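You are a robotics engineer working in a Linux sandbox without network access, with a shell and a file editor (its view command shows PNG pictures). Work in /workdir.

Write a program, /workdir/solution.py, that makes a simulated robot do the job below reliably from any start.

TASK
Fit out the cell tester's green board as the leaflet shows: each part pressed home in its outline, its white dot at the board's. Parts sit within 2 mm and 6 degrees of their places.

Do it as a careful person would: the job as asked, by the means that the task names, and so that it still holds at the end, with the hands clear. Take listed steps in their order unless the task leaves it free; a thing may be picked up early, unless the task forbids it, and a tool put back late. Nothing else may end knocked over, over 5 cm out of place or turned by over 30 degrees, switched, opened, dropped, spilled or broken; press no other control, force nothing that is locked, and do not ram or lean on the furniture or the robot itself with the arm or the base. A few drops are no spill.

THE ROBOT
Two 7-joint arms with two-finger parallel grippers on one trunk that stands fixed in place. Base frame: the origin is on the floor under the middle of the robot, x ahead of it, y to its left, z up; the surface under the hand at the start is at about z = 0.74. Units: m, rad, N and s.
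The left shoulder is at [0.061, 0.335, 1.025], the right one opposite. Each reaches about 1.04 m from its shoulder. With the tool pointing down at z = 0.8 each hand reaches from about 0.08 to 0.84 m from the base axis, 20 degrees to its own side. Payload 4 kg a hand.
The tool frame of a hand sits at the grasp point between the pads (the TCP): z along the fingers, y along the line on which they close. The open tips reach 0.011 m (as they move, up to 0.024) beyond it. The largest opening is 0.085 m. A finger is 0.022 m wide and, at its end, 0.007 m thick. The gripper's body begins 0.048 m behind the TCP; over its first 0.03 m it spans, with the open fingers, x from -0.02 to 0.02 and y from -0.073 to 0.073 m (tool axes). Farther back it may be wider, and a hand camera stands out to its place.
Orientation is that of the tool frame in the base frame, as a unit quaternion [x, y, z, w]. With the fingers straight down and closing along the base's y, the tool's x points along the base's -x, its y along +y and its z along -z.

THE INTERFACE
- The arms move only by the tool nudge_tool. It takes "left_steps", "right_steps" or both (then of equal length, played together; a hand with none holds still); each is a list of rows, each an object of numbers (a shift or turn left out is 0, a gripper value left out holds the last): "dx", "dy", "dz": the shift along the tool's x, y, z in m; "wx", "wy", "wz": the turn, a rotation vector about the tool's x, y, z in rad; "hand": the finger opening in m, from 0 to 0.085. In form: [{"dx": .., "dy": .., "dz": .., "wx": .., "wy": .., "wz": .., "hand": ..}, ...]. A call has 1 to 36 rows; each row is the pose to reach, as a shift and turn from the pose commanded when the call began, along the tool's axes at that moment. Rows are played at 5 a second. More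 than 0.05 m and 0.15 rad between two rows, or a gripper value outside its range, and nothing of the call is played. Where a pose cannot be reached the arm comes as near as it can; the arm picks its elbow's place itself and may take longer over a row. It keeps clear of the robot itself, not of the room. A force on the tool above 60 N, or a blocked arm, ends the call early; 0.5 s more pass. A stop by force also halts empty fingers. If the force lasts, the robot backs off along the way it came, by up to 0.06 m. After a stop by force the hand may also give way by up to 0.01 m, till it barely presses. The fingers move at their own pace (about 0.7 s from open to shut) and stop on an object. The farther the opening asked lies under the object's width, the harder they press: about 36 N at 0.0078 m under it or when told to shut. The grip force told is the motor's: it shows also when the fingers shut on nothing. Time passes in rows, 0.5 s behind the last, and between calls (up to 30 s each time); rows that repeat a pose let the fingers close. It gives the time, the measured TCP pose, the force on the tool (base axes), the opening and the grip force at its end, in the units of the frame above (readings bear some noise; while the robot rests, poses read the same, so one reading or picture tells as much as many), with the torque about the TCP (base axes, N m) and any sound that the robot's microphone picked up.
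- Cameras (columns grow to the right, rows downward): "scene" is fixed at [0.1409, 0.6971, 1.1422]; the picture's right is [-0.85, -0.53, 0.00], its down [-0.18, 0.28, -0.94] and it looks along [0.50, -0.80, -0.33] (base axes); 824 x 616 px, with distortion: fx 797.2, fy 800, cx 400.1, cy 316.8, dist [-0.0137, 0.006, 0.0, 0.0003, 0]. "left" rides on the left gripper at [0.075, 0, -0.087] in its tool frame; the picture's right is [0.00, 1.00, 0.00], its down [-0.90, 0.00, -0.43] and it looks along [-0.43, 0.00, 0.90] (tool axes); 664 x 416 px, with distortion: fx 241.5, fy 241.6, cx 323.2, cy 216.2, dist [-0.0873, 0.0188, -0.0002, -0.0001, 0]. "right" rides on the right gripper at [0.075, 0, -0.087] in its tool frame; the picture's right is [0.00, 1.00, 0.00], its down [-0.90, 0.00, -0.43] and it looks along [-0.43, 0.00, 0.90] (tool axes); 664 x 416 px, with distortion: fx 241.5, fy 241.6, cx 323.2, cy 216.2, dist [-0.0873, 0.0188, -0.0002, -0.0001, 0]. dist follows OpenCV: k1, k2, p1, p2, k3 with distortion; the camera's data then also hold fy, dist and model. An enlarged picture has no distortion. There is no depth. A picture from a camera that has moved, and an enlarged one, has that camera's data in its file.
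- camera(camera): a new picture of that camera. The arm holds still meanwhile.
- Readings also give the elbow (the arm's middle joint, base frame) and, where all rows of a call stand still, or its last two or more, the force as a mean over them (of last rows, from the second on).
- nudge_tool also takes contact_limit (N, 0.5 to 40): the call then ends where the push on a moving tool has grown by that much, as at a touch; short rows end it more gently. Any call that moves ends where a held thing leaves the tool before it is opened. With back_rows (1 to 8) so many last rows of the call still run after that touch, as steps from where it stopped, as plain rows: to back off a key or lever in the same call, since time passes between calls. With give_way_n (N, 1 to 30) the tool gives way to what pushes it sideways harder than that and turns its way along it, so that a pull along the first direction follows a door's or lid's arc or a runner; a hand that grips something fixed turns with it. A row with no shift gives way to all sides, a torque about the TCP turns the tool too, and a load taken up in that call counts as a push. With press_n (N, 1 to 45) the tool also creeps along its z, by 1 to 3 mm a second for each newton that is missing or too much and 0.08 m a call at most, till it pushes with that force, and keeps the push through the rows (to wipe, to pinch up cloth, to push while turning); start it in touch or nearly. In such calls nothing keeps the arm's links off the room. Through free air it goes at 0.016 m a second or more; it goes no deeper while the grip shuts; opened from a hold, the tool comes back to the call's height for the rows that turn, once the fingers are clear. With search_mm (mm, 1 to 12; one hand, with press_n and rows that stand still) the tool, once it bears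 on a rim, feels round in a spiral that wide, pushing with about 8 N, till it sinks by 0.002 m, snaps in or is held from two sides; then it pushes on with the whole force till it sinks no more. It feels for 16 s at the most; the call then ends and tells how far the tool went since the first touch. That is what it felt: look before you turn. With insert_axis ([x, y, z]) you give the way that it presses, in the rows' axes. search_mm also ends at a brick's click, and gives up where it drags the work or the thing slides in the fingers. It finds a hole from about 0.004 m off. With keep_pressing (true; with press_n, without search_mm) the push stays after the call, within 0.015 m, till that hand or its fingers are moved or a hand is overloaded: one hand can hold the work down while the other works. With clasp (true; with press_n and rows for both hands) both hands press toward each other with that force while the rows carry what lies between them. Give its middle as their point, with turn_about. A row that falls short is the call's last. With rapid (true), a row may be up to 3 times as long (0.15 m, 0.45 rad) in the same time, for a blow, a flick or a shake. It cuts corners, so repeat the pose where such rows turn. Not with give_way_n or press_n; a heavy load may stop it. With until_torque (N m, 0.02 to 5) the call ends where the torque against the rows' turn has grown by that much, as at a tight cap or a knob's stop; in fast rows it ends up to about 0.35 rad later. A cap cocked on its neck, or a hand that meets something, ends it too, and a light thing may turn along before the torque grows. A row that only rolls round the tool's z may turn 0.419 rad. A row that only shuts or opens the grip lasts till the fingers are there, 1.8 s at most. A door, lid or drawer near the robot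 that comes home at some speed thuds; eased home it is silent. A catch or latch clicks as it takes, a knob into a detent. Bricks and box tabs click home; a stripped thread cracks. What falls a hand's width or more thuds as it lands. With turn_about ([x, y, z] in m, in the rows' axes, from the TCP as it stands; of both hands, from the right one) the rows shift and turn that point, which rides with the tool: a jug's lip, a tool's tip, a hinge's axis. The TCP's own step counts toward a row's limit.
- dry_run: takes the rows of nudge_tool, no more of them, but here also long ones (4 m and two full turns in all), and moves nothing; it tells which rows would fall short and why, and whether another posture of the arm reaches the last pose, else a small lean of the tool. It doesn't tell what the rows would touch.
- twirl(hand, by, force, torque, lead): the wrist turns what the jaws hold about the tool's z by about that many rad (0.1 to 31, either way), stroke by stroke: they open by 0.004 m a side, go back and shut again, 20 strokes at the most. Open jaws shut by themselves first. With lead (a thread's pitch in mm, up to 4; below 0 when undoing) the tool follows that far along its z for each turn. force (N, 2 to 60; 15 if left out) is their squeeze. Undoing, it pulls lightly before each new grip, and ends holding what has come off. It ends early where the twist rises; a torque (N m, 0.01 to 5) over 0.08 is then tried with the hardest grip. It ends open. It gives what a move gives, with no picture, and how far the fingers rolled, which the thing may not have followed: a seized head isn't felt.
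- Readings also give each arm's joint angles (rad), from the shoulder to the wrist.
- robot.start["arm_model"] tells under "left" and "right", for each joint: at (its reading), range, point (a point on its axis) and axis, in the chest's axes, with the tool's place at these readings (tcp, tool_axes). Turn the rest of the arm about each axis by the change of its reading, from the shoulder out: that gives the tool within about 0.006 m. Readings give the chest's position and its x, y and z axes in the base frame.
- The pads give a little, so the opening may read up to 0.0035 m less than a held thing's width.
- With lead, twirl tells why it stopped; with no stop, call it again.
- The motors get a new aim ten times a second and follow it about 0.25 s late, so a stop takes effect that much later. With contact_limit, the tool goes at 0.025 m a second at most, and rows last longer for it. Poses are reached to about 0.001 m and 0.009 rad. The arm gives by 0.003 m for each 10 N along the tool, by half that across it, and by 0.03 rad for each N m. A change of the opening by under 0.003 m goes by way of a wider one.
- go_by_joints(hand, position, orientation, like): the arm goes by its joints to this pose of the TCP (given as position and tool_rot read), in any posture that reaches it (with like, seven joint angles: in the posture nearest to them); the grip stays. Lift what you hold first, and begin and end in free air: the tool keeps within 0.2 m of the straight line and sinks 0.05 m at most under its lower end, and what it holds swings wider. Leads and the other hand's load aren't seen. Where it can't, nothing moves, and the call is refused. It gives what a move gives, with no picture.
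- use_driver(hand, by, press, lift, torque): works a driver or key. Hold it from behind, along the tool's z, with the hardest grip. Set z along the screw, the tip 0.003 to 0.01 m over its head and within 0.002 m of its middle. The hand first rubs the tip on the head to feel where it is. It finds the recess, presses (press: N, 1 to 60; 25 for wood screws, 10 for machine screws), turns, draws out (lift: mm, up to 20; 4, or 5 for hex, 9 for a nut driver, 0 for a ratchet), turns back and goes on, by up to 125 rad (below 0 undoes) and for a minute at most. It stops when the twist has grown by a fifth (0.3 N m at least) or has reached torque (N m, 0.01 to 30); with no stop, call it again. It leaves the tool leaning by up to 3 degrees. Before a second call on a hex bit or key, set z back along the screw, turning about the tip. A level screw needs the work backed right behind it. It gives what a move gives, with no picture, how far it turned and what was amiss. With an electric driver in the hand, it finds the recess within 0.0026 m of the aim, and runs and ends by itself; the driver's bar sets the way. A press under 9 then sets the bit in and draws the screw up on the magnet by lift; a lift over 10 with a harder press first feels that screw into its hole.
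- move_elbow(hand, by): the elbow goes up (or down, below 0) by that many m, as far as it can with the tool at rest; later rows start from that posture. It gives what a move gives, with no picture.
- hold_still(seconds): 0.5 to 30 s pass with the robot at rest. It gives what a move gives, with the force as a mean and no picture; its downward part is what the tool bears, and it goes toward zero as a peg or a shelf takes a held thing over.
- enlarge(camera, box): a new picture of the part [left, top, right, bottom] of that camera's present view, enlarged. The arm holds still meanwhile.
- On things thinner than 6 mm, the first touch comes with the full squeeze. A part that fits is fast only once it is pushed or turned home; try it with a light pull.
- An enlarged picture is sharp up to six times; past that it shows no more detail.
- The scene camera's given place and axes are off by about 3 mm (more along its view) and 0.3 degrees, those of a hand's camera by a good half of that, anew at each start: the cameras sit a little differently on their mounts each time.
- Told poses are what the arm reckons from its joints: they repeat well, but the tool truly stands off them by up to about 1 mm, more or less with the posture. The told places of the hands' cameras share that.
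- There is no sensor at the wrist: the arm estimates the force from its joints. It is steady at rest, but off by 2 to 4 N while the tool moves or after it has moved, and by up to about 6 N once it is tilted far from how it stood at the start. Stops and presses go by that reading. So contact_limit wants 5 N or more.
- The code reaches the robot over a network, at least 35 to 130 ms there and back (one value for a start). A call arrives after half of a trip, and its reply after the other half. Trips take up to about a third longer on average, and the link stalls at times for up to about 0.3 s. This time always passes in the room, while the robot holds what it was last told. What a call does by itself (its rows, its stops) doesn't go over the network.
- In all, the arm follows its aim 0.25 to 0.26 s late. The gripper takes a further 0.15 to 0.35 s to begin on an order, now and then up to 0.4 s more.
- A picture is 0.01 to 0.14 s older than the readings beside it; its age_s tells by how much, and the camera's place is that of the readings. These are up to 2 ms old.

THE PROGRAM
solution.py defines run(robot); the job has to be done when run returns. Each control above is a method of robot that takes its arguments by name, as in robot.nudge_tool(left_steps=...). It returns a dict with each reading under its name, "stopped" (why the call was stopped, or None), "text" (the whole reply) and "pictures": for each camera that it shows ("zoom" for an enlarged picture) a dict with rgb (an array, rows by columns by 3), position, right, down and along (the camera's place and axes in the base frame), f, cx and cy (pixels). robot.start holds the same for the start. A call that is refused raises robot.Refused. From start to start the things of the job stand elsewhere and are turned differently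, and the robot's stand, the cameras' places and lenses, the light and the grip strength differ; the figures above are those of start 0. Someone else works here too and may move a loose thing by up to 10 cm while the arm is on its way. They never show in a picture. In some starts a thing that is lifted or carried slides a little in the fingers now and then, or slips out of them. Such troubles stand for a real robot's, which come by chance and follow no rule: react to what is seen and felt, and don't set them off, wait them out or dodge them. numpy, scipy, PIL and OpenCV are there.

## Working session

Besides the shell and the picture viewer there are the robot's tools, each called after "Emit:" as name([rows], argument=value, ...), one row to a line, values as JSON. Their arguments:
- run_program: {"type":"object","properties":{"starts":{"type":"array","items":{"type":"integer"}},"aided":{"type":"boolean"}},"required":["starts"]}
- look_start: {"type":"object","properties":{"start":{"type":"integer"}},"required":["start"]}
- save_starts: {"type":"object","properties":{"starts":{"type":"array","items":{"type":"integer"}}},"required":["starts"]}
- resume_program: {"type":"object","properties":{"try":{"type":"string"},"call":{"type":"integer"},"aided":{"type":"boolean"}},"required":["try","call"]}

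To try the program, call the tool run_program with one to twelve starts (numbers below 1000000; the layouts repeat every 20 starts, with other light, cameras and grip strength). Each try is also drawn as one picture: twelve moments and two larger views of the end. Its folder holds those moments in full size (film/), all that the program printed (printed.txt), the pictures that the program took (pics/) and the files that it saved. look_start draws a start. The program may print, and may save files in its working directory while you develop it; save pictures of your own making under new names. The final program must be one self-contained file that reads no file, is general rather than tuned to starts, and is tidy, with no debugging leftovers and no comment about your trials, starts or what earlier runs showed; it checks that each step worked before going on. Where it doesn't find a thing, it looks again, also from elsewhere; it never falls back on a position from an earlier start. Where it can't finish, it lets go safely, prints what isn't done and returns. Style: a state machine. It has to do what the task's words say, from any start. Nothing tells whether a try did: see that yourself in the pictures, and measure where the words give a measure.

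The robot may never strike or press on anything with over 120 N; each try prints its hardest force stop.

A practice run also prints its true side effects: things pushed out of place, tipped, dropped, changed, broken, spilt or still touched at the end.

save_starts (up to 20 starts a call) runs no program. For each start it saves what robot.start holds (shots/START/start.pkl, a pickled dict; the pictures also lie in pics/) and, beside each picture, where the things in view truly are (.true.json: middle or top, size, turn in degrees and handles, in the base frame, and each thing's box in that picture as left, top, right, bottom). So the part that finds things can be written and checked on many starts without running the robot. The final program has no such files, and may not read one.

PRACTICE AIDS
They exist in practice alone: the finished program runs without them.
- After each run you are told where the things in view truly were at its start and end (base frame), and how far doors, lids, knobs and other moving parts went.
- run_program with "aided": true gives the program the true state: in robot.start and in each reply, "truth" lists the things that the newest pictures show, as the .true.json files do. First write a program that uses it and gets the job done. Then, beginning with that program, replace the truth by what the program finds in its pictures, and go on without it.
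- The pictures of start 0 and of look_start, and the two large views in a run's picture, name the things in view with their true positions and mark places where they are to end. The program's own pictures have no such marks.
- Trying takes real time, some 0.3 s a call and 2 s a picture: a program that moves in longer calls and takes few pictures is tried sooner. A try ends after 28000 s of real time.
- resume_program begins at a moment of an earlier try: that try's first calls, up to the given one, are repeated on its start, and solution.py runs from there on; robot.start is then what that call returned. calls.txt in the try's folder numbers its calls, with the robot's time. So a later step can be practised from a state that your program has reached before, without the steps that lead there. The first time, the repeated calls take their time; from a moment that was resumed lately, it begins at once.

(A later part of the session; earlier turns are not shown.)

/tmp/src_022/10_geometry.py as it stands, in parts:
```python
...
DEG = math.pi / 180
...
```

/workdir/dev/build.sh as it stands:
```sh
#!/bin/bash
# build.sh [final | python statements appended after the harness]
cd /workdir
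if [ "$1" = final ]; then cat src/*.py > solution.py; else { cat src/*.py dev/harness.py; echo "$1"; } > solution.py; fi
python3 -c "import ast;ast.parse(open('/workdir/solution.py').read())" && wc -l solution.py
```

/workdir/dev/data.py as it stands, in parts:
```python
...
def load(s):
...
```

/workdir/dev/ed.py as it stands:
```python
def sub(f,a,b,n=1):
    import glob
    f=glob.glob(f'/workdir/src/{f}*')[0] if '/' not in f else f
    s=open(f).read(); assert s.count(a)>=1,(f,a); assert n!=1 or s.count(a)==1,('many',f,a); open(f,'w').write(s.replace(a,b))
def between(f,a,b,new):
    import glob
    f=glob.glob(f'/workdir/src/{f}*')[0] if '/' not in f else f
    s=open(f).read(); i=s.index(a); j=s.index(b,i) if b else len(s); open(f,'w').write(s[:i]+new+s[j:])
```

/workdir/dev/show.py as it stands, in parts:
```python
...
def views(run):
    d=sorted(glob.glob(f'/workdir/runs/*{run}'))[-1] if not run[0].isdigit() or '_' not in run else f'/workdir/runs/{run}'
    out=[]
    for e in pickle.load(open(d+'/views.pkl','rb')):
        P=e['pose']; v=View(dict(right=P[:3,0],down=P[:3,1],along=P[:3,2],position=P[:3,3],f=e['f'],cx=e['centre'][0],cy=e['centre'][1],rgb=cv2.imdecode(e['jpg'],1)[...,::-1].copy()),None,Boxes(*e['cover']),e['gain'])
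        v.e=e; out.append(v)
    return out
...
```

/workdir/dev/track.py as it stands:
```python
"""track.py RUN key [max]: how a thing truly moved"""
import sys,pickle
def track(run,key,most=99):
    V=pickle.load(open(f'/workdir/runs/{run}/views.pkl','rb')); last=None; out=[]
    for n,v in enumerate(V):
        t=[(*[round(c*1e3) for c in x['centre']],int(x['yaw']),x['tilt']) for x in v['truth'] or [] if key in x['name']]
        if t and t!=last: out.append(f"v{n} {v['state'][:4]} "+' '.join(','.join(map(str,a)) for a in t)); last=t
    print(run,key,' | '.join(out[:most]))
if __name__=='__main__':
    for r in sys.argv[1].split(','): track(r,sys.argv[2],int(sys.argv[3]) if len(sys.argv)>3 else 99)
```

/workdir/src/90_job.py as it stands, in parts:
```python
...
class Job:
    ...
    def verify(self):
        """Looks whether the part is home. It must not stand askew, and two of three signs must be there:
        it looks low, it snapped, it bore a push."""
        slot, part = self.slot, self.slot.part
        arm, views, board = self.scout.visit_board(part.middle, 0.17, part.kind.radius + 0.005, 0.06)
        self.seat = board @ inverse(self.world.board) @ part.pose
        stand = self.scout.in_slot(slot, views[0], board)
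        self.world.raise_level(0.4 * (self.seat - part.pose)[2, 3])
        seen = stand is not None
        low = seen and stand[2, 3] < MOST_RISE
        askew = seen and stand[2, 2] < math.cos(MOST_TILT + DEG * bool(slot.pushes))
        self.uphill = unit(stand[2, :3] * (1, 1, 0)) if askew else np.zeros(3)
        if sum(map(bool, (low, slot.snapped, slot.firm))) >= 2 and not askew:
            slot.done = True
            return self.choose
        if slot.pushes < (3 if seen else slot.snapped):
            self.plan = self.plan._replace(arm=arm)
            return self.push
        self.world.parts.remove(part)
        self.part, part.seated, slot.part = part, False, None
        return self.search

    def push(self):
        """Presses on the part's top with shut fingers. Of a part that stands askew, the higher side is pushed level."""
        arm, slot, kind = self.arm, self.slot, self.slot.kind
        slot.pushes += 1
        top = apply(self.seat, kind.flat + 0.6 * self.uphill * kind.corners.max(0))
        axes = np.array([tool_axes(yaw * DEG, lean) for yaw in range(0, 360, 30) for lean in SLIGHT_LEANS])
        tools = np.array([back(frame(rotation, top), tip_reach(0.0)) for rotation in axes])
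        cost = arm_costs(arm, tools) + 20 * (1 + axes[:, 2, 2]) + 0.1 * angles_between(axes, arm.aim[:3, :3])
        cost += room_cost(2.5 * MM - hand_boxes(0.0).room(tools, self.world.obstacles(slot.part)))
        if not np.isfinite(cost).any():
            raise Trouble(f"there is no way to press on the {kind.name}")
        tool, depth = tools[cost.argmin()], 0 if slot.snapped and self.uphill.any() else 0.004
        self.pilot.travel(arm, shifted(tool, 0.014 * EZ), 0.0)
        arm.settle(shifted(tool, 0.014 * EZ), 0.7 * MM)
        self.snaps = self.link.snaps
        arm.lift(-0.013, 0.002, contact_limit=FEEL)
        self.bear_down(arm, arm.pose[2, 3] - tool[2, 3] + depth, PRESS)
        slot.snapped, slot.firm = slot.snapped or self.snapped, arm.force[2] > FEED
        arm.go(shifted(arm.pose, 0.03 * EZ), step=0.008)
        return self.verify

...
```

```bash
cd /workdir; d=$(ls -d runs/025*); grep -v "nudge" $d/log.txt | cut -c1-330 | tail -n +13| head -50; cd dev; python3 track.py $(basename $d) display
```

```text
1538.0 #51 VERIFY display2
1547.2 #57     v24 board [0.1 -0.5 0.2][-0.1 0.1 -0.1] 0.86
1547.2 #57     v23 seen display 3.1 tilt 10
1547.2 #57 PUSH display2
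1556.5 #65     settle [-0.6 -0.0 0.7] -> [0.5 0.4 -0.0] 0.2deg 5 calls
1562.8 #71     profile 3.0/2 2.1/3 1.4/4 1.0/2 -0.0/3 xy [0.9 -0.4] F [2 -1 3]
1564.4 #72 VERIFY display2
1568.7 #78     v26 board [-0.0 -0.1 0.1][0.1 -0.0 0.1] 0.85
1568.7 #78     v25 seen display 0.9 tilt 9
1568.7 #78 PUSH display2
1573.2 #81     settle [0.1 0.1 0.3] -> [0.1 0.1 0.3] 0.1deg 0 calls
1579.3 #87     profile 1.4/1 0.9/3 0.4/3 0.3/3 -0.3/4 xy [-0.8 0.5] F [1 -0 4]
1580.8 #88 VERIFY display2
1585.0 #94     v28 board [0.0 -0.2 -0.1][-0.0 -0.0 -0.0] 0.87
1585.0 #94     v27 seen display 1.1 tilt 5
1585.0 #94 FINISH display2
1590.3 #96 rss 299 cpu 32
025_start17 display v0 surv 643,-136,773,-92,12 | v25 veri 644,-136,771,-89,8 | v27 veri 644,-135,771,-90,5
```

```bash
cd /workdir/dev; python3 - <<'E'
from show import *
V=views('025_start17')
for n in (23,25,27):
    P=[p for k,p in V[n].e['items'] if k=='display'][-1]; print(n,P[2,:3]/DEG, [t['foot_top_z'] for t in V[n].e['truth'] if 'display' in t['name']])
E
grep "nudge" ../runs/025_start17/log.txt | cut -c1-120 | sed -n 4,20p
```

```text
23 [ 9.17  4.02 56.41] [[0.762, 0.784]]
25 [-8.81  0.14 56.61] [[0.762, 0.78]]
27 [ 4.63  0.94 57.1 ] [[0.763, 0.779]]
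1558.5 #66     nudge r {'contact_limit': 6.0} pos [648.1 -147.8 803.1] F [0.1 -1.4 2.4] w 0.0  
1559.3 #67     nudge r {} pos [648.6 -147.7 802.2] F [0.8 -2.3 2.7] w 0.0  
1560.0 #68     nudge r {} pos [648.8 -147.7 801.5] F [0.2 -2.0 3.6] w 0.0  
1561.0 #69     nudge r {} pos [648.9 -147.9 801.1] F [2.1 -1.1 1.8] w 0.0  
1561.8 #70     nudge r {} pos [649.0 -148.2 800.1] F [2.0 -1.3 3.3] w 0.0  
1564.4 #72     nudge r {} pos [648.4 -147.8 830.3] F [0.6 -0.3 0.2] w 0.0  
1572.1 #80     nudge r {} pos [643.9 -123.2 814.7] F [0.0 -0.6 -0.7] w 0.0  
1575.1 #82     nudge r {'contact_limit': 6.0} pos [644.2 -123.1 801.7] F [-0.1 -1.3 0.8] w 0.0  
1575.9 #83     nudge r {} pos [643.7 -123.6 801.2] F [-0.6 -1.5 2.6] w 0.0  
1576.7 #84     nudge r {} pos [643.8 -123.0 800.7] F [-0.8 -1.6 2.8] w 0.0  
1577.4 #85     nudge r {} pos [643.8 -122.8 800.6] F [-0.5 -1.3 2.6] w 0.0  
1578.2 #86     nudge r {} pos [643.4 -122.6 800.0] F [0.7 -0.5 4.1] w 0.0  
1580.8 #88     nudge r {} pos [643.2 -123.0 829.8] F [-1.7 0.8 0.1] w 0.0  
```

```bash
cd /workdir/dev; python3 - <<'E'
from ed import *
sub('90','if askew else np.zeros(3)','if askew and low else np.zeros(3)')
sub('90','0 if slot.snapped and self.uphill.any() else 0.004','0 if self.uphill.any() else 0.004')
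sub('90','(3 if seen else slot.snapped)','(4 if seen else slot.snapped)')
E
cd ..; dev/build.sh "_DROP=0.15; _LIMIT=3300"
```

```text
2904 solution.py
```

Emit:
run_program(starts=[104,106,110,111,114,119], aided=true)

```text
start 104: the program ran to its end; ended at 1507 s after 1094 calls; force stops 0; side effects: none; picture: runs/026_start104/film.png
truly, at the start (base frame, m): processor module middle [0.618, 0.427, 0.749], turned -42.0 degrees; relay middle [0.553, 0.299, 0.751], turned -74.0 degrees; charger card middle [0.718, 0.228, 0.763], turned -90.0 degrees; charger card middle [0.66, 0.366, 0.763], turned -90.0 degrees; terminal plug middle [0.697, 0.274, 0.752], turned 178.0 degrees; fuse middle [0.642, 0.204, 0.748], turned -134.0 degrees; buzzer middle [0.77, 0.443, 0.748], turned 121.0 degrees; display module middle [0.53, -0.28, 0.746], turned 81.0 degrees; radio module middle [0.648, -0.334, 0.752], turned 5.0 degrees; relay middle [0.64, -0.388, 0.751], turned -79.0 degrees; charger card middle [0.66, -0.174, 0.763], turned -90.0 degrees; charger card middle [0.66, -0.248, 0.763], turned -90.0 degrees; terminal plug middle [0.589, -0.245, 0.752], turned 70.0 degrees; knurled knob middle [0.502, -0.181, 0.748], turned 172.0 degrees; second module board middle [0.66, -0.24, 0.747], turned -90.0 degrees; green main board middle [0.7, 0.03, 0.759], turned -90.0 degrees
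truly, at the end (base frame, m): processor module middle [0.694, 0.092, 0.77], turned -90.0 degrees; relay middle [0.744, -0.03, 0.775], turned -90.0 degrees; charger card middle [0.746, 0.082, 0.778], turned -89.0 degrees; charger card middle [0.746, 0.12, 0.778], turned 89.0 degrees; terminal plug middle [0.646, 0.118, 0.774], turned -90.0 degrees; fuse middle [0.646, 0.035, 0.774], turned -90.0 degrees; buzzer middle [0.646, -0.01, 0.772], turned 90.0 degrees; display module middle [0.694, -0.036, 0.77], turned -90.0 degrees; radio module middle [0.694, 0.03, 0.77], turned -90.0 degrees; relay middle [0.744, -0.064, 0.775], turned -90.0 degrees; charger card middle [0.746, 0.044, 0.778], turned 90.0 degrees; charger card middle [0.746, 0.006, 0.778], turned 90.0 degrees; terminal plug middle [0.646, 0.078, 0.774], turned -90.0 degrees; knurled knob middle [0.646, -0.054, 0.778], turned -114.0 degrees; first module board middle [0.66, 0.3, 0.747], turned -90.0 degrees; black lead middle [0.777, -0.532, 0.742]
Trouble: the buzzer was not gripped
All parts are fitted.
done 14 t 1506.9

start 106: the program ran to its end; ended at 1489 s after 1158 calls; force stops 0; side effects: none; picture: runs/026_start106/film.png
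truly, at the start (base frame, m): processor module middle [0.509, 0.036, 0.747], turned 17.0 degrees; relay middle [0.62, 0.334, 0.748], turned -39.0 degrees; charger card middle [0.668, 0.128, 0.763], turned -90.0 degrees; charger card middle [0.61, 0.266, 0.763], turned -90.0 degrees; terminal plug middle [0.731, 0.307, 0.746], turned 102.0 degrees; fuse middle [0.679, 0.231, 0.748], turned -13.0 degrees; buzzer middle [0.481, -0.102, 0.748], turned 100.0 degrees; display module middle [0.527, -0.284, 0.753], turned 33.0 degrees; radio module middle [0.509, -0.023, 0.746], turned -138.0 degrees; relay middle [0.735, -0.347, 0.751], turned -149.0 degrees; charger card middle [0.595, -0.269, 0.763], turned -87.0 degrees; charger card middle [0.599, -0.343, 0.763], turned -87.0 degrees; terminal plug middle [0.522, -0.075, 0.746], turned 80.0 degrees; knurled knob middle [0.454, -0.28, 0.748], turned 177.0 degrees; first module board middle [0.61, 0.2, 0.747], turned -90.0 degrees; second module board middle [0.598, -0.335, 0.747], turned -87.0 degrees
truly, at the end (base frame, m): processor module middle [0.644, -0.007, 0.77], turned -90.0 degrees; relay middle [0.694, -0.13, 0.775], turned -90.0 degrees; charger card middle [0.696, -0.018, 0.778], turned -90.0 degrees; charger card middle [0.696, 0.02, 0.778], turned -90.0 degrees; terminal plug middle [0.596, 0.019, 0.774], turned -90.0 degrees; fuse middle [0.595, -0.065, 0.774], turned -90.0 degrees; buzzer middle [0.595, -0.109, 0.772], turned 89.0 degrees; display module middle [0.643, -0.135, 0.77], turned -90.0 degrees; radio module middle [0.644, -0.069, 0.77], turned -90.0 degrees; relay middle [0.693, -0.164, 0.775], turned -91.0 degrees; charger card middle [0.696, -0.056, 0.778], turned 90.0 degrees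; charger card middle [0.696, -0.094, 0.778], turned -90.0 degrees; terminal plug middle [0.596, -0.021, 0.774], turned -90.0 degrees; knurled knob middle [0.595, -0.153, 0.778], turned 154.0 degrees; second module board middle [0.599, -0.335, 0.747], turned -87.0 degrees; yellow lead middle [0.727, -0.532, 0.742]
Trouble: dropped relay
Trouble: the fuse is seen differently each time
Trouble: the fuse is seen differently each time
Trouble: the fuse is seen differently each time
Trouble: the fuse is seen differently each time
All parts are fitted.
done 14 t 1489.4

start 110: the program ran to its end; ended at 1584 s after 1231 calls; force stops 0; side effects: none; picture: runs/026_start110/film.png
truly, at the start (base frame, m): processor module middle [0.702, 0.147, 0.747], turned 54.0 degrees; relay middle [0.647, 0.223, 0.757], turned 125.0 degrees; charger card middle [0.614, 0.206, 0.763], turned -90.0 degrees; charger card middle [0.556, 0.344, 0.763], turned -90.0 degrees; terminal plug middle [0.555, 0.158, 0.75], turned -117.0 degrees; fuse middle [0.388, 0.3, 0.743], turned 116.0 degrees; buzzer middle [0.689, 0.29, 0.748], turned -34.0 degrees; display module middle [0.435, -0.107, 0.746], turned 38.0 degrees; radio module middle [0.491, -0.443, 0.746], turned 82.0 degrees; relay middle [0.442, -0.426, 0.751], turned 84.0 degrees; charger card middle [0.567, -0.209, 0.763], turned -94.0 degrees; charger card middle [0.562, -0.283, 0.763], turned -94.0 degrees; terminal plug middle [0.7, -0.325, 0.746], turned -4.0 degrees; knurled knob middle [0.593, -0.295, 0.754], turned -85.0 degrees; second module board middle [0.562, -0.275, 0.747], turned -94.0 degrees; first module board middle [0.556, 0.278, 0.747], turned -90.0 degrees
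truly, at the end (base frame, m): processor module middle [0.594, 0.042, 0.77], turned -90.0 degrees; relay middle [0.644, -0.08, 0.775], turned -91.0 degrees; charger card middle [0.646, 0.032, 0.778], turned 90.0 degrees; charger card middle [0.646, 0.07, 0.778], turned 90.0 degrees; terminal plug middle [0.546, 0.068, 0.774], turned -90.0 degrees; fuse middle [0.546, -0.016, 0.773], turned 90.0 degrees; buzzer middle [0.546, -0.06, 0.772], turned 90.0 degrees; display module middle [0.594, -0.086, 0.77], turned -90.0 degrees; radio module middle [0.594, -0.02, 0.77], turned -90.0 degrees; charger card middle [0.646, -0.006, 0.778], turned -90.0 degrees; charger card middle [0.646, -0.043, 0.779], turned 90.0 degrees; terminal plug middle [0.546, 0.028, 0.774], turned -90.0 degrees; knurled knob middle [0.546, -0.104, 0.778], turned -173.0 degrees; black lead middle [0.677, -0.582, 0.742]; yellow lead middle [0.677, -0.482, 0.742]; first module board middle [0.556, 0.278, 0.747], turned -90.0 degrees
Trouble: dropped card
Trouble: the card has slid off its socket
Trouble: the buzzer was not gripped
Trouble: dropped fuse
Trouble: the fuse was not gripped
All parts are fitted.
done 14 t 1584.3

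start 111: the program ran to its end; ended at 2193 s after 1658 calls; force stops 0; side effects: none; picture: runs/026_start111/film.png
truly, at the start (base frame, m): processor module middle [0.46, 0.22, 0.752], turned -156.0 degrees; relay middle [0.439, 0.322, 0.751], turned 112.0 degrees; charger card middle [0.618, 0.128, 0.763], turned -90.0 degrees; charger card middle [0.56, 0.266, 0.763], turned -90.0 degrees; terminal plug middle [0.445, -0.075, 0.746], turned -24.0 degrees; fuse middle [0.633, 0.089, 0.748], turned -55.0 degrees; buzzer middle [0.652, 0.316, 0.748], turned 115.0 degrees; display module middle [0.513, -0.423, 0.752], turned 48.0 degrees; radio module middle [0.407, -0.212, 0.746], turned 57.0 degrees; relay middle [0.736, -0.277, 0.751], turned 172.0 degrees; charger card middle [0.576, -0.264, 0.763], turned -89.0 degrees; charger card middle [0.577, -0.338, 0.763], turned -89.0 degrees; terminal plug middle [0.543, -0.211, 0.747], turned -164.0 degrees; knurled knob middle [0.459, -0.121, 0.748], turned -175.0 degrees; green main board middle [0.6, -0.07, 0.759], turned -90.0 degrees; first module board middle [0.56, 0.2, 0.747], turned -90.0 degrees
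truly, at the end (base frame, m): processor module middle [0.594, -0.008, 0.77], turned -90.0 degrees; relay middle [0.644, -0.13, 0.775], turned -90.0 degrees; charger card middle [0.646, -0.018, 0.778], turned 90.0 degrees; charger card middle [0.646, 0.02, 0.778], turned -90.0 degrees; terminal plug middle [0.546, 0.018, 0.774], turned -90.0 degrees; fuse middle [0.546, -0.066, 0.773], turned -90.0 degrees; buzzer middle [0.546, -0.11, 0.772], turned 91.0 degrees; display module middle [0.594, -0.136, 0.77], turned -90.0 degrees; radio module middle [0.594, -0.07, 0.77], turned -90.0 degrees; relay middle [0.644, -0.164, 0.775], turned -90.0 degrees; charger card middle [0.646, -0.056, 0.778], turned -90.0 degrees; charger card middle [0.646, -0.094, 0.778], turned 90.0 degrees; terminal plug middle [0.546, -0.022, 0.774], turned -90.0 degrees; knurled knob middle [0.546, -0.154, 0.778], turned -96.0 degrees; yellow lead middle [0.677, -0.532, 0.742]; black lead middle [0.677, -0.632, 0.742]
Trouble: the left arm was held up on its way
Trouble: the radio is seen differently each time
Trouble: the right arm was held up on its way
Trouble: the right arm was held up on its way
Trouble: the relay has slid off its socket
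Trouble: the right arm was held up on its way
Trouble: dropped buzzer
Trouble: the fuse has left the hand
Trouble: the right arm was held up on its way
All parts are fitted.
done 14 t 2193.1

start 114: the program ran to its end; ended at 1386 s after 1063 calls; force stops 0; side effects: none; picture: runs/026_start114/film.png
truly, at the start (base frame, m): processor module middle [0.736, 0.414, 0.747], turned -139.0 degrees; relay middle [0.5, 0.007, 0.751], turned 18.0 degrees; charger card middle [0.668, 0.228, 0.763], turned -90.0 degrees; charger card middle [0.61, 0.366, 0.763], turned -90.0 degrees; terminal plug middle [0.71, 0.236, 0.751], turned 5.0 degrees; fuse middle [0.596, 0.441, 0.743], turned -138.0 degrees; buzzer middle [0.462, -0.04, 0.748], turned 120.0 degrees; display module middle [0.573, -0.418, 0.746], turned 82.0 degrees; radio module middle [0.518, -0.042, 0.746], turned -164.0 degrees; relay middle [0.785, -0.037, 0.751], turned -127.0 degrees; charger card middle [0.61, -0.174, 0.763], turned -90.0 degrees; charger card middle [0.61, -0.248, 0.763], turned -90.0 degrees; terminal plug middle [0.761, -0.208, 0.746], turned -66.0 degrees; knurled knob middle [0.6, -0.317, 0.754], turned -152.0 degrees; second module board middle [0.61, -0.24, 0.747], turned -90.0 degrees; first module board middle [0.61, 0.3, 0.747], turned -90.0 degrees
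truly, at the end (base frame, m): processor module middle [0.644, 0.092, 0.77], turned -90.0 degrees; relay middle [0.694, -0.03, 0.775], turned -90.0 degrees; charger card middle [0.696, 0.082, 0.778], turned -90.0 degrees; charger card middle [0.696, 0.12, 0.778], turned -90.0 degrees; terminal plug middle [0.596, 0.118, 0.774], turned -90.0 degrees; fuse middle [0.596, 0.035, 0.774], turned -90.0 degrees; buzzer middle [0.596, -0.01, 0.772], turned -90.0 degrees; display module middle [0.644, -0.036, 0.77], turned -90.0 degrees; radio module middle [0.644, 0.03, 0.77], turned -90.0 degrees; relay middle [0.694, -0.064, 0.775], turned -90.0 degrees; charger card middle [0.696, 0.044, 0.778], turned 90.0 degrees; charger card middle [0.696, 0.006, 0.778], turned -90.0 degrees; terminal plug middle [0.596, 0.078, 0.774], turned -90.0 degrees; knurled knob middle [0.596, -0.054, 0.778], turned 120.0 degrees; black lead middle [0.727, -0.532, 0.742]; first module board middle [0.61, 0.3, 0.747], turned -90.0 degrees
Trouble: dropped card
All parts are fitted.
done 14 t 1385.5

start 119: the program ran to its end; ended at 2348 s after 1649 calls; force stops 0; side effects: none; picture: runs/026_start119/film.png
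truly, at the start (base frame, m): processor module middle [0.465, 0.331, 0.747], turned -175.0 degrees; relay middle [0.685, 0.28, 0.757], turned 152.0 degrees; charger card middle [0.668, 0.178, 0.763], turned -90.0 degrees; charger card middle [0.61, 0.316, 0.763], turned -90.0 degrees; terminal plug middle [0.642, 0.309, 0.752], turned 92.0 degrees; fuse middle [0.598, 0.279, 0.748], turned 104.0 degrees; buzzer middle [0.501, 0.102, 0.748], turned 111.0 degrees; display module middle [0.664, -0.279, 0.752], turned 98.0 degrees; radio module middle [0.592, -0.385, 0.752], turned 48.0 degrees; relay middle [0.483, -0.078, 0.751], turned 113.0 degrees; charger card middle [0.61, -0.224, 0.763], turned -90.0 degrees; charger card middle [0.61, -0.298, 0.763], turned -90.0 degrees; terminal plug middle [0.521, -0.359, 0.752], turned 1.0 degrees; knurled knob middle [0.473, -0.161, 0.748], turned -105.0 degrees; first module board middle [0.61, 0.25, 0.747], turned -90.0 degrees; green main board middle [0.65, -0.02, 0.759], turned -90.0 degrees
truly, at the end (base frame, m): processor module middle [0.644, 0.042, 0.77], turned -90.0 degrees; relay middle [0.695, -0.08, 0.775], turned -88.0 degrees; charger card middle [0.696, 0.033, 0.779], turned -91.0 degrees; charger card middle [0.696, 0.07, 0.778], turned -90.0 degrees; terminal plug middle [0.596, 0.069, 0.774], turned -90.0 degrees; fuse middle [0.596, -0.015, 0.774], turned -90.0 degrees; buzzer middle [0.596, -0.06, 0.772], turned 89.0 degrees; display module middle [0.644, -0.086, 0.77], turned -90.0 degrees; radio module middle [0.644, -0.019, 0.77], turned -90.0 degrees; relay middle [0.694, -0.114, 0.775], turned -90.0 degrees; charger card middle [0.696, -0.005, 0.778], turned -90.0 degrees; charger card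 middle [0.696, -0.043, 0.778], turned 90.0 degrees; terminal plug middle [0.596, 0.028, 0.774], turned -91.0 degrees; knurled knob middle [0.596, -0.104, 0.778], turned 143.0 degrees; black lead middle [0.727, -0.582, 0.742]; yellow lead middle [0.727, -0.482, 0.742]
Trouble: the right arm was held up on its way
Trouble: dropped card
Trouble: the relay was not gripped
Trouble: the right arm was held up on its way
Trouble: the plug did not come up
Trouble: no fuse was found
Trouble: no fuse was found
All parts are fitted.
done 14 t 2347.8
```

```bash
cd /workdir; cat > dev/end.py <<'E'
"""end.py RUNPREFIX: true end state, from the last truth seen of each part"""
import sys,pickle,glob,os,numpy as np
for d in sorted(glob.glob(f'/workdir/runs/{sys.argv[1]}*')):
    V=pickle.load(open(d+'/views.pkl','rb')); T=[v['truth'] for v in V if v['truth']][-1]
    ps=[t for t in T if not any(k in t['name'] for k in('board','lead','leaflet'))]
    print(os.path.basename(d),len(ps),'tilts',sorted([(t['tilt'],t['name'].split()[0][:4]) for t in ps])[-3:])
E
python3 dev/end.py 026; grep -n "upright\|low elbow\|way out\|PUSH\|NONE\|Refused" runs/026*/log.txt | cut -c9-170 | head -40; grep -h -B1 "held up\|did not come up" runs/026*/log.txt | grep -v "^--" | cut -c1-200
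```

```text
026_start104 14 tilts [(1, 'radi'), (1, 'rela'), (2, 'fuse')]
026_start106 14 tilts [(1, 'disp'), (1, 'rela'), (2, 'fuse')]
026_start110 14 tilts [(1, 'fuse'), (1, 'radi'), (1, 'rela')]
026_start111 14 tilts [(1, 'radi'), (1, 'rela'), (1, 'rela')]
026_start114 14 tilts [(1, 'radi'), (1, 'rela'), (2, 'fuse')]
026_start119 14 tilts [(3, 'char'), (3, 'disp'), (3, 'rela')]
_start111/log.txt:671:1658.6 #1280     low elbow left [0.4269, 0.5319, 0.9819]
_start111/log.txt:672:1667.8 #1284     low elbow left [0.4269, 0.5319, 0.9819]
_start111/log.txt:674:1670.2 #1287     low elbow left [0.4269, 0.5319, 0.9819]
_start111/log.txt:678:1674.8 #1290     low elbow left [0.4269, 0.5319, 0.9819]
_start111/log.txt:719:1805.5 #1373     low elbow left [0.437, 0.5129, 0.9839]
_start111/log.txt:720:1812.2 #1377     low elbow left [0.437, 0.5132, 0.9849]
_start111/log.txt:722:1815.6 #1381     low elbow left [0.437, 0.5132, 0.9849]
_start111/log.txt:727:1824.6 #1384     low elbow left [0.437, 0.5132, 0.9849]
_start111/log.txt:863:2174.1 #1649     v210 seen knob NONE
_start119/log.txt:699:2327.1 #1638     v295 seen plug NONE
 567.8 #402     nudge r {} pos [580.8 -182.3 847.6] F [1.4 1.3 -2.2] w 0.0 stopped in row 19 (right hand): the held thing left the tool; the commanded pose is now the measured one 
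 570.0 #404 !!! Trouble the right arm was held up on its way
 830.5 #625     nudge r {} pos [622.9 -117.0 867.9] F [1.1 -0.9 -1.6] w 0.0 stopped in row 23 (right hand): the held thing left the tool; the commanded pose is now the measured one 
 832.6 #627 !!! Trouble the right arm was held up on its way
1996.3 #1509     nudge r {} pos [488.1 -3.9 850.9] F [0.9 -0.1 -1.1] w 0.0 stopped in row 25 (right hand): the held thing left the tool; the commanded pose is now the measured one 
1998.4 #1511 !!! Trouble the right arm was held up on its way
 398.0 #263     nudge r {} pos [644.6 -85.2 804.7] F [0.2 -0.3 0.8] w 0.0 stopped in row 12 (right hand): the held thing left the tool; the commanded pose is now the measured one 
 400.2 #265 !!! Trouble the right arm was held up on its way
1063.5 #771     nudge r {} pos [644.1 -93.6 860.9] F [0.2 -0.5 -0.4] w 0.0 stopped in row 23 (right hand): the held thing left the tool; the commanded pose is now the measured one 
1065.8 #773 !!! Trouble the right arm was held up on its way
1347.9 #971     nudge r {} pos [521.0 -354.4 804.9] F [0.5 -0.2 0.1] w 0.0 stopped in row 3 (right hand): the held thing left the tool; the commanded pose is now the measured one 
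1350.2 #973 !!! Trouble the plug did not come up
```

```bash
cd /workdir; python3 dev/track.py 026_start119 fuse; awk '/fuse13/{f=1} f' runs/026_start119/log.txt | grep -v "settle\|tray\|nudge" | cut -c1-130 | head -75
```

```text
026_start119 fuse v0 surv 598,279,748,104,86 | v276 insp 597,279,798,104,86 | v277 hand 535,0,809,0,30 | v280 alig 595,-16,787,-90,2 | v282 veri 596,-15,774,-90,2
1640.1 #1183 SEARCH fuse13
1722.2 #1229     v186 sight fuse ev 91 e 0.32 c 0.96 at [828.4 -458.1 745.8] tilt 73 1.4s
1730.9 #1234     v187 sight fuse ev 122 e 0.36 c 0.99 at [842.7 -462.9 755.9] tilt 83 0.9s
1735.5 #1238     v188 sight fuse ev 107 e 0.38 c 0.96 at [844.1 -506.6 756.7] tilt 44 0.9s
1740.3 #1242     v189 sight fuse ev 116 e 0.38 c 0.94 at [835.6 -506.4 754.3] tilt 87 0.9s
1746.2 #1246     v190 sight fuse ev 120 e 0.32 c 1.00 at [844.6 -457.6 749.0] tilt 86 0.9s
1751.9 #1251     v191 sight fuse ev 135 e 0.47 c 0.95 at [842.2 -500.2 754.2] tilt 92 0.8s
1756.2 #1255     v192 sight fuse ev -22 e 0.46 c 0.31 at [606.1 280.6 754.1] tilt 90 0.8s
1821.6 #1292     v205 sight fuse ev 95 e 0.24 c 1.00 at [841.9 -457.0 753.0] tilt 53 0.5s
1827.0 #1297     v206 sight fuse ev -23 e 0.42 c 0.32 at [605.5 281.1 752.6] tilt 90 0.9s
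1832.8 #1302     v207 sight fuse ev 106 e 0.40 c 0.90 at [844.5 -507.5 745.9] tilt 90 0.7s
1838.3 #1306     v208 sight fuse ev 127 e 0.42 c 0.95 at [837.3 -505.9 754.1] tilt 87 0.9s
1844.4 #1311     v209 sight fuse ev 42 e 0.43 c 1.00 at [698.3 -453.3 738.0] tilt 177 1.4s
1850.4 #1315     v210 sight fuse ev -6 e 0.29 c 0.71 at [687.8 -446.8 750.5] tilt 152 0.6s
1856.4 #1319     v211 sight fuse ev 114 e 0.38 c 0.95 at [838.8 -501.8 753.3] tilt 94 1.0s
1862.0 #1323     v212 sight fuse ev -17 e 0.28 c 0.65 at [662.4 -452.0 751.2] tilt 153 0.5s
1866.9 #1327     v213 sight fuse ev 20 e 0.29 c 0.86 at [707.6 -508.9 749.9] tilt 178 0.5s
1866.9 #1327 !!! Trouble no fuse was found
1866.9 #1327 RECOVER fuse13
1869.3 #1329 SEARCH fuse13
1936.1 #1368     v227 sight fuse ev 100 e 0.26 c 1.00 at [841.1 -456.6 753.5] tilt 53 0.6s
1944.0 #1373     v228 sight fuse ev 121 e 0.35 c 1.00 at [833.5 -463.2 756.5] tilt 83 0.9s
1949.7 #1378     v229 sight fuse ev 106 e 0.37 c 0.96 at [844.3 -507.1 753.9] tilt 45 1.2s
1955.4 #1382     v230 sight fuse ev 114 e 0.38 c 0.94 at [834.9 -506.3 753.8] tilt 88 1.0s
1963.2 #1387     v231 sight fuse ev 120 e 0.32 c 0.99 at [844.4 -457.6 748.8] tilt 86 1.1s
1968.0 #1391     v232 sight fuse ev 127 e 0.42 c 0.95 at [843.2 -501.6 754.2] tilt 91 0.9s
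1971.3 #1394     v233 sight fuse ev -18 e 0.41 c 0.38 at [605.6 281.0 753.6] tilt 90 1.4s
2037.2 #1431     v246 sight fuse ev 95 e 0.23 c 1.00 at [841.6 -456.8 753.1] tilt 53 0.5s
2041.5 #1435     v247 sight fuse ev -15 e 0.47 c 0.37 at [606.3 280.0 754.4] tilt 86 0.9s
2046.1 #1439     v248 sight fuse ev 105 e 0.39 c 0.90 at [844.7 -507.2 746.1] tilt 90 0.8s
2051.4 #1443     v249 sight fuse ev 127 e 0.42 c 0.95 at [837.1 -506.4 754.3] tilt 87 0.6s
2056.1 #1447     v250 sight fuse ev 22 e 0.26 c 0.95 at [670.8 -455.1 751.6] tilt 90 0.5s
2061.2 #1451     v251 sight fuse ev 16 e 0.28 c 0.92 at [691.4 -452.3 743.3] tilt 132 0.6s
2067.1 #1455     v252 sight fuse ev 114 e 0.38 c 0.95 at [838.0 -502.0 753.1] tilt 94 1.1s
2072.8 #1459     v253 sight fuse ev 2 e 0.33 c 0.70 at [710.6 -444.7 765.2] tilt 95 0.8s
2077.9 #1463     v254 sight fuse ev 33 e 0.39 c 0.89 at [709.6 -508.8 751.4] tilt 179 0.8s
2077.9 #1463 !!! Trouble no fuse was found
2077.9 #1463 RECOVER fuse13
2080.6 #1465 SEARCH fuse13
2150.0 #1505     v268 sight fuse ev 101 e 0.30 c 0.95 at [844.1 -458.5 752.2] tilt 89 0.8s
2156.6 #1510     v269 sight fuse ev 123 e 0.36 c 0.99 at [842.8 -463.4 756.5] tilt 83 1.1s
2162.7 #1515     v270 sight fuse ev 105 e 0.36 c 0.96 at [844.3 -507.1 751.9] tilt 47 1.0s
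2168.7 #1520     v271 sight fuse ev 115 e 0.38 c 0.94 at [834.9 -506.2 754.2] tilt 88 1.1s
2178.7 #1525     v272 sight fuse ev 86 e 0.27 c 0.94 at [833.0 -458.9 753.0] tilt 88 0.6s
2190.0 #1530     v273 sight fuse ev 99 e 0.35 c 0.91 at [837.4 -506.0 749.1] tilt 92 1.1s
2194.6 #1534     v274 sight fuse ev 4 e 0.91 c 0.14 at [597.7 279.1 746.9] tilt 87 0.7s
2194.6 #1534 APPROACH fuse13
2194.6 #1534     plan l Handover 11.2 x75@[0 1 -7] > x15@[0 5 9] 1.2s
2203.6 #1538     v275 sight fuse ev 159 e 0.83 c 0.78 at [597.4 278.8 747.7] tilt 86 1.0s
2203.6 #1538     now True [598.2 279.0 748.8] tilt 86 0.91
2203.6 #1538 PICK fuse13
2222.4 #1552 INSPECT fuse13
2224.7 #1555     v276 hold d [-0.2 0.0 -0.0] [-0.2 0.2 0.2] e 0.79 c 0.37  
2224.7 #1555     plan l Handover 7.0 x75@[-0 -0 -6] > x15@[0 5 9] 0.7s
2224.7 #1555 HAND_OVER fuse13
2232.6 #1559     v277 hold d [-0.3 0.0 0.5] [-0.0 -1.9 -0.3] e 0.87 c 0.72  free
2264.5 #1581 INSPECT fuse13
2265.7 #1583     v279 hold d [-0.4 0.0 0.7] [-0.2 3.2 0.3] e 0.91 c 0.56  free
2265.7 #1583     plan r Seating 3.8 x18@[-0 4 10] 0.0s
2265.7 #1583 ALIGN fuse13
2284.4 #1591     v280 hold d [0.0 0.0 -0.0] [-0.2 0.1 -0.2] e 0.85 c 0.93  
2284.4 #1592     v281 board [0.5 0.2 0.2][0.1 -0.1 -0.1] 0.80
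2294.9 #1601 ENTER fuse13
2302.6 #1609     profile 4.7/3 4.4/4 4.3/5 3.7/6 3.3/7 3.0/7 2.3/9 xy [-0.3 -0.1] F [-1 -0 9]
2302.6 #1609 PRESS fuse13
2305.4 #1612     profile 2.3/9 2.2/9 0.1/7* xy [0.3 0.0] F [-1 -1 7]
2306.3 #1613     release at [-0.6 0.6 0.1][0.4 -0.4 0.0] F [0.7 0.1 1.7]
2309.2 #1615 VERIFY fuse13
2312.4 #1620     v283 board [-0.0 -0.1 -0.1][-0.0 -0.1 0.1] 0.82
2312.4 #1620     v282 seen fuse 0.1 tilt 1
2312.4 #1620 CHECK fuse13
2327.1 #1627     v284 board [-0.5 0.7 0.2][0.2 0.2 0.1] 0.78
2327.1 #1628     v285 seen processor -0.5 tilt 0
2327.1 #1629     v286 seen radio -0.2 tilt 0
2327.1 #1630     v287 seen display 0.3 tilt 2
```

```bash
cd /workdir; python3 dev/track.py 026_start106 fuse; awk '/fuse13/{f=1} f' runs/026_start106/log.txt | grep -v "settle\|tray\|nudge" | cut -c1-130 | head -34; echo; python3 dev/track.py 026_start111 radio 12;  awk '/radio1/{f=1} f' runs/026_start111/log.txt | grep -v "settle\|tray" | cut -c1-130 | head -44
```

```text
026_start106 fuse v0 surv 679,231,748,-13,86 | v55 insp 679,232,748,-13,86 | v151 insp 679,232,799,-13,86 | v152 hand 535,-2,810,2,27 | v155 alig 595,-66,788,-89,2 | v157 veri 595,-65,774,-90,2
1240.7 #966 APPROACH fuse13
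1240.7 #966     plan l Handover 10.8 x75@[0 1 -7] > x15@[0 5 9] 1.2s
1254.9 #974     v134 sight fuse ev 236 e 0.91 c 0.96 at [678.5 231.6 748.0] tilt 87 1.6s
1254.9 #974     now True [678.7 232.3 751.2] tilt 70 0.85
1254.9 #974     plan l Seating 4.2 x30@[0 5 2] 0.7s
1261.9 #979     v135 sight fuse ev 241 e 0.91 c 0.95 at [678.7 231.7 748.3] tilt 88 1.1s
1261.9 #979     now True [678.6 231.2 750.2] tilt 88 0.91
1261.9 #979     plan l Handover 10.9 x75@[0 1 -7] > x15@[0 5 9] 1.3s
1269.0 #984     v136 sight fuse ev 247 e 0.90 c 0.96 at [678.6 231.6 748.0] tilt 87 1.1s
1269.0 #984     now True [678.8 232.4 751.6] tilt 70 0.91
1269.0 #984     plan l Seating 3.0 x45@[0 1 8] 0.6s
1273.1 #987     v137 sight fuse ev 234 e 0.91 c 1.00 at [678.4 231.4 747.7] tilt 88 1.1s
1273.1 #987     now True [678.5 231.3 750.3] tilt 88 0.91
1273.1 #987 !!! Trouble the fuse is seen differently each time
1273.1 #987 RECOVER fuse13
1277.4 #990 APPROACH fuse13
1277.4 #990     plan l Handover 11.4 x75@[0 2 -5] > x15@[0 5 9] 1.3s
1281.0 #993     v138 sight fuse ev 229 e 0.87 c 0.95 at [678.8 231.9 748.2] tilt 87 1.1s
1281.0 #993     now True [678.8 232.7 751.6] tilt 70 0.91
1281.0 #993     plan l Seating 5.3 x30@[0 6 4] 0.7s
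1286.5 #997     v139 sight fuse ev 249 e 0.90 c 0.96 at [678.6 232.1 747.6] tilt 87 1.1s
1286.5 #997     now True [678.3 231.6 749.9] tilt 87 0.90
1286.5 #997     plan l Handover 11.1 x75@[0 1 -7] > x15@[0 5 9] 1.3s
1293.7 #1002     v140 sight fuse ev 230 e 0.86 c 0.94 at [678.8 231.5 748.0] tilt 87 1.0s
1293.7 #1002     now True [679.0 232.2 751.3] tilt 69 0.90
1293.7 #1002     plan l Seating 1.2 x45@[0 1 7] 0.6s
1298.7 #1006     v141 sight fuse ev 242 e 0.93 c 1.00 at [678.7 231.8 747.8] tilt 88 1.0s
1298.7 #1006     now True [678.7 231.8 750.6] tilt 88 0.93
1298.7 #1006 !!! Trouble the fuse is seen differently each time
1298.7 #1006 RECOVER fuse13
1302.9 #1009 APPROACH fuse13
1302.9 #1009     plan l Handover 10.9 x75@[0 1 -7] > x15@[0 5 9] 1.1s
1306.8 #1012     v142 sight fuse ev 240 e 0.90 c 0.94 at [678.6 231.9 748.7] tilt 88 1.2s
1306.8 #1012     now True [678.9 232.5 751.5] tilt 70 0.93

026_start111 radio v0 surv 407,-212,746,57,0 | v34 insp 407,-212,798,56,0 | v35 sear 454,-101,745,24,174 | v45 insp 454,-101,794,23,174 | v46 appr 464,10,745,22,174 | v48 insp 463,10,795,22,173 | v49 hand 484,1,810,-19,112 | v52 appr 465,9,746,-30,0 | v53 insp 464,10,798,-30,0 | v54 alig 594,-70,784,-90,1 | v56 alig 594,-70,780,-90,1 | v58 veri 594,-70,770,-90,1
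 232.4 #152 APPROACH radio1
 232.4 #152     plan l Seating 0.0 x0@[0 0 -2] 0.2s
 250.7 #162     v33 sight radio ev 485 e 0.91 c 0.96 at [408.0 -212.1 746.5] tilt 1 2.2s
 250.7 #162     now True [408.3 -212.3 747.1] tilt 1 0.91
 250.7 #162 PICK radio1
 258.0 #166     nudge l {'contact_limit': 9.0} pos [408.0 -211.8 769.0] F [0.2 -0.1 -1.3] w 44.4  
 264.1 #171 INSPECT radio1
 265.2 #173     v34 hold d [0.1 -0.0 0.1] [0.5 -0.1 -0.0] e 0.88 c 0.83  
 265.2 #173     plan l Seating 0.0 x0@[-0 -0 -1] 0.0s
 271.0 #175     nudge l {} pos [537.3 -54.8 848.9] F [0.9 0.2 -0.3] w 0.0 stopped in row 23 (left hand): the held thing left the t
 273.2 #177 RECOVER radio1
 275.9 #180 SEARCH radio1
 284.4 #189     v36 sight radio ev 387 e 0.91 c 0.90 at [454.5 -99.9 747.5] tilt 173 1.1s
 284.4 #189 APPROACH radio1
 284.4 #189     plan l Shove 9.8 push@[-45 -16 0] 0.5s
 284.4 #189 SHOVE radio1
 290.8 #193     v37 sight radio ev 356 e 0.83 c 0.89 at [454.3 -99.9 744.3] tilt 175 1.3s
 290.8 #193     now True [455.1 -100.8 746.6] tilt 175 0.83
 298.2 #197     nudge l {'contact_limit': 6.0} pos [480.6 -91.5 765.3] F [1.2 -0.1 -1.3] w 0.0  
 302.2 #200     nudge l {'contact_limit': 6.0} pos [480.8 -91.9 763.8] F [-0.6 0.3 3.1] w 0.0  
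 303.5 #201     nudge l {'contact_limit': 6.0} pos [477.3 -93.8 763.7] F [-0.5 -0.6 1.8] w 0.0 TOUCH 
 306.4 #203 SEARCH radio1
 315.7 #213     v39 sight radio ev 420 e 0.93 c 0.93 at [455.2 -100.3 747.3] tilt 174 1.0s
 315.7 #213 APPROACH radio1
 315.7 #213     plan r Carry 14.4 x174@[-0 -0 6] 0.5s
 328.5 #220     v40 sight radio ev 420 e 0.83 c 0.92 at [454.3 -99.9 746.9] tilt 174 1.9s
 328.5 #220     now True [454.3 -100.0 746.6] tilt 175 0.93
 328.5 #220     plan r Carry 13.7 x175@[-0 -0 6] 0.5s
 332.9 #223     v41 sight radio ev 423 e 0.83 c 0.92 at [454.3 -100.4 746.6] tilt 174 1.1s
 332.9 #223     now True [454.2 -100.3 746.9] tilt 174 0.93
 332.9 #223     plan r Carry 12.5 x174@[-0 0 6] 0.4s
 336.6 #226     v42 sight radio ev 415 e 0.83 c 0.92 at [454.3 -99.9 746.8] tilt 174 1.1s
 336.6 #226     now True [454.3 -99.9 746.6] tilt 175 0.93
 336.6 #226     plan r Carry 10.1 x175@[-0 -0 6] 0.5s
 340.2 #229     v43 sight radio ev 422 e 0.84 c 0.92 at [454.4 -100.2 746.3] tilt 174 1.4s
 340.2 #229     now True [454.3 -100.0 746.9] tilt 174 0.93
 340.2 #229 !!! Trouble the radio is seen differently each time
 340.2 #229 RECOVER radio1
 344.8 #232 APPROACH radio1
 344.8 #232     plan r Carry 13.6 x174@[-0 0 6] 0.4s
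 348.2 #236     v44 sight radio ev 410 e 0.82 c 0.92 at [454.2 -100.3 746.4] tilt 174 1.1s
 348.2 #236     now True [454.1 -100.1 746.9] tilt 174 0.93
 348.2 #236 PICK radio1
 354.2 #240     nudge r {'contact_limit': 9.0} pos [454.6 -99.7 763.7] F [0.9 0.9 -0.6] w 44.1  
```

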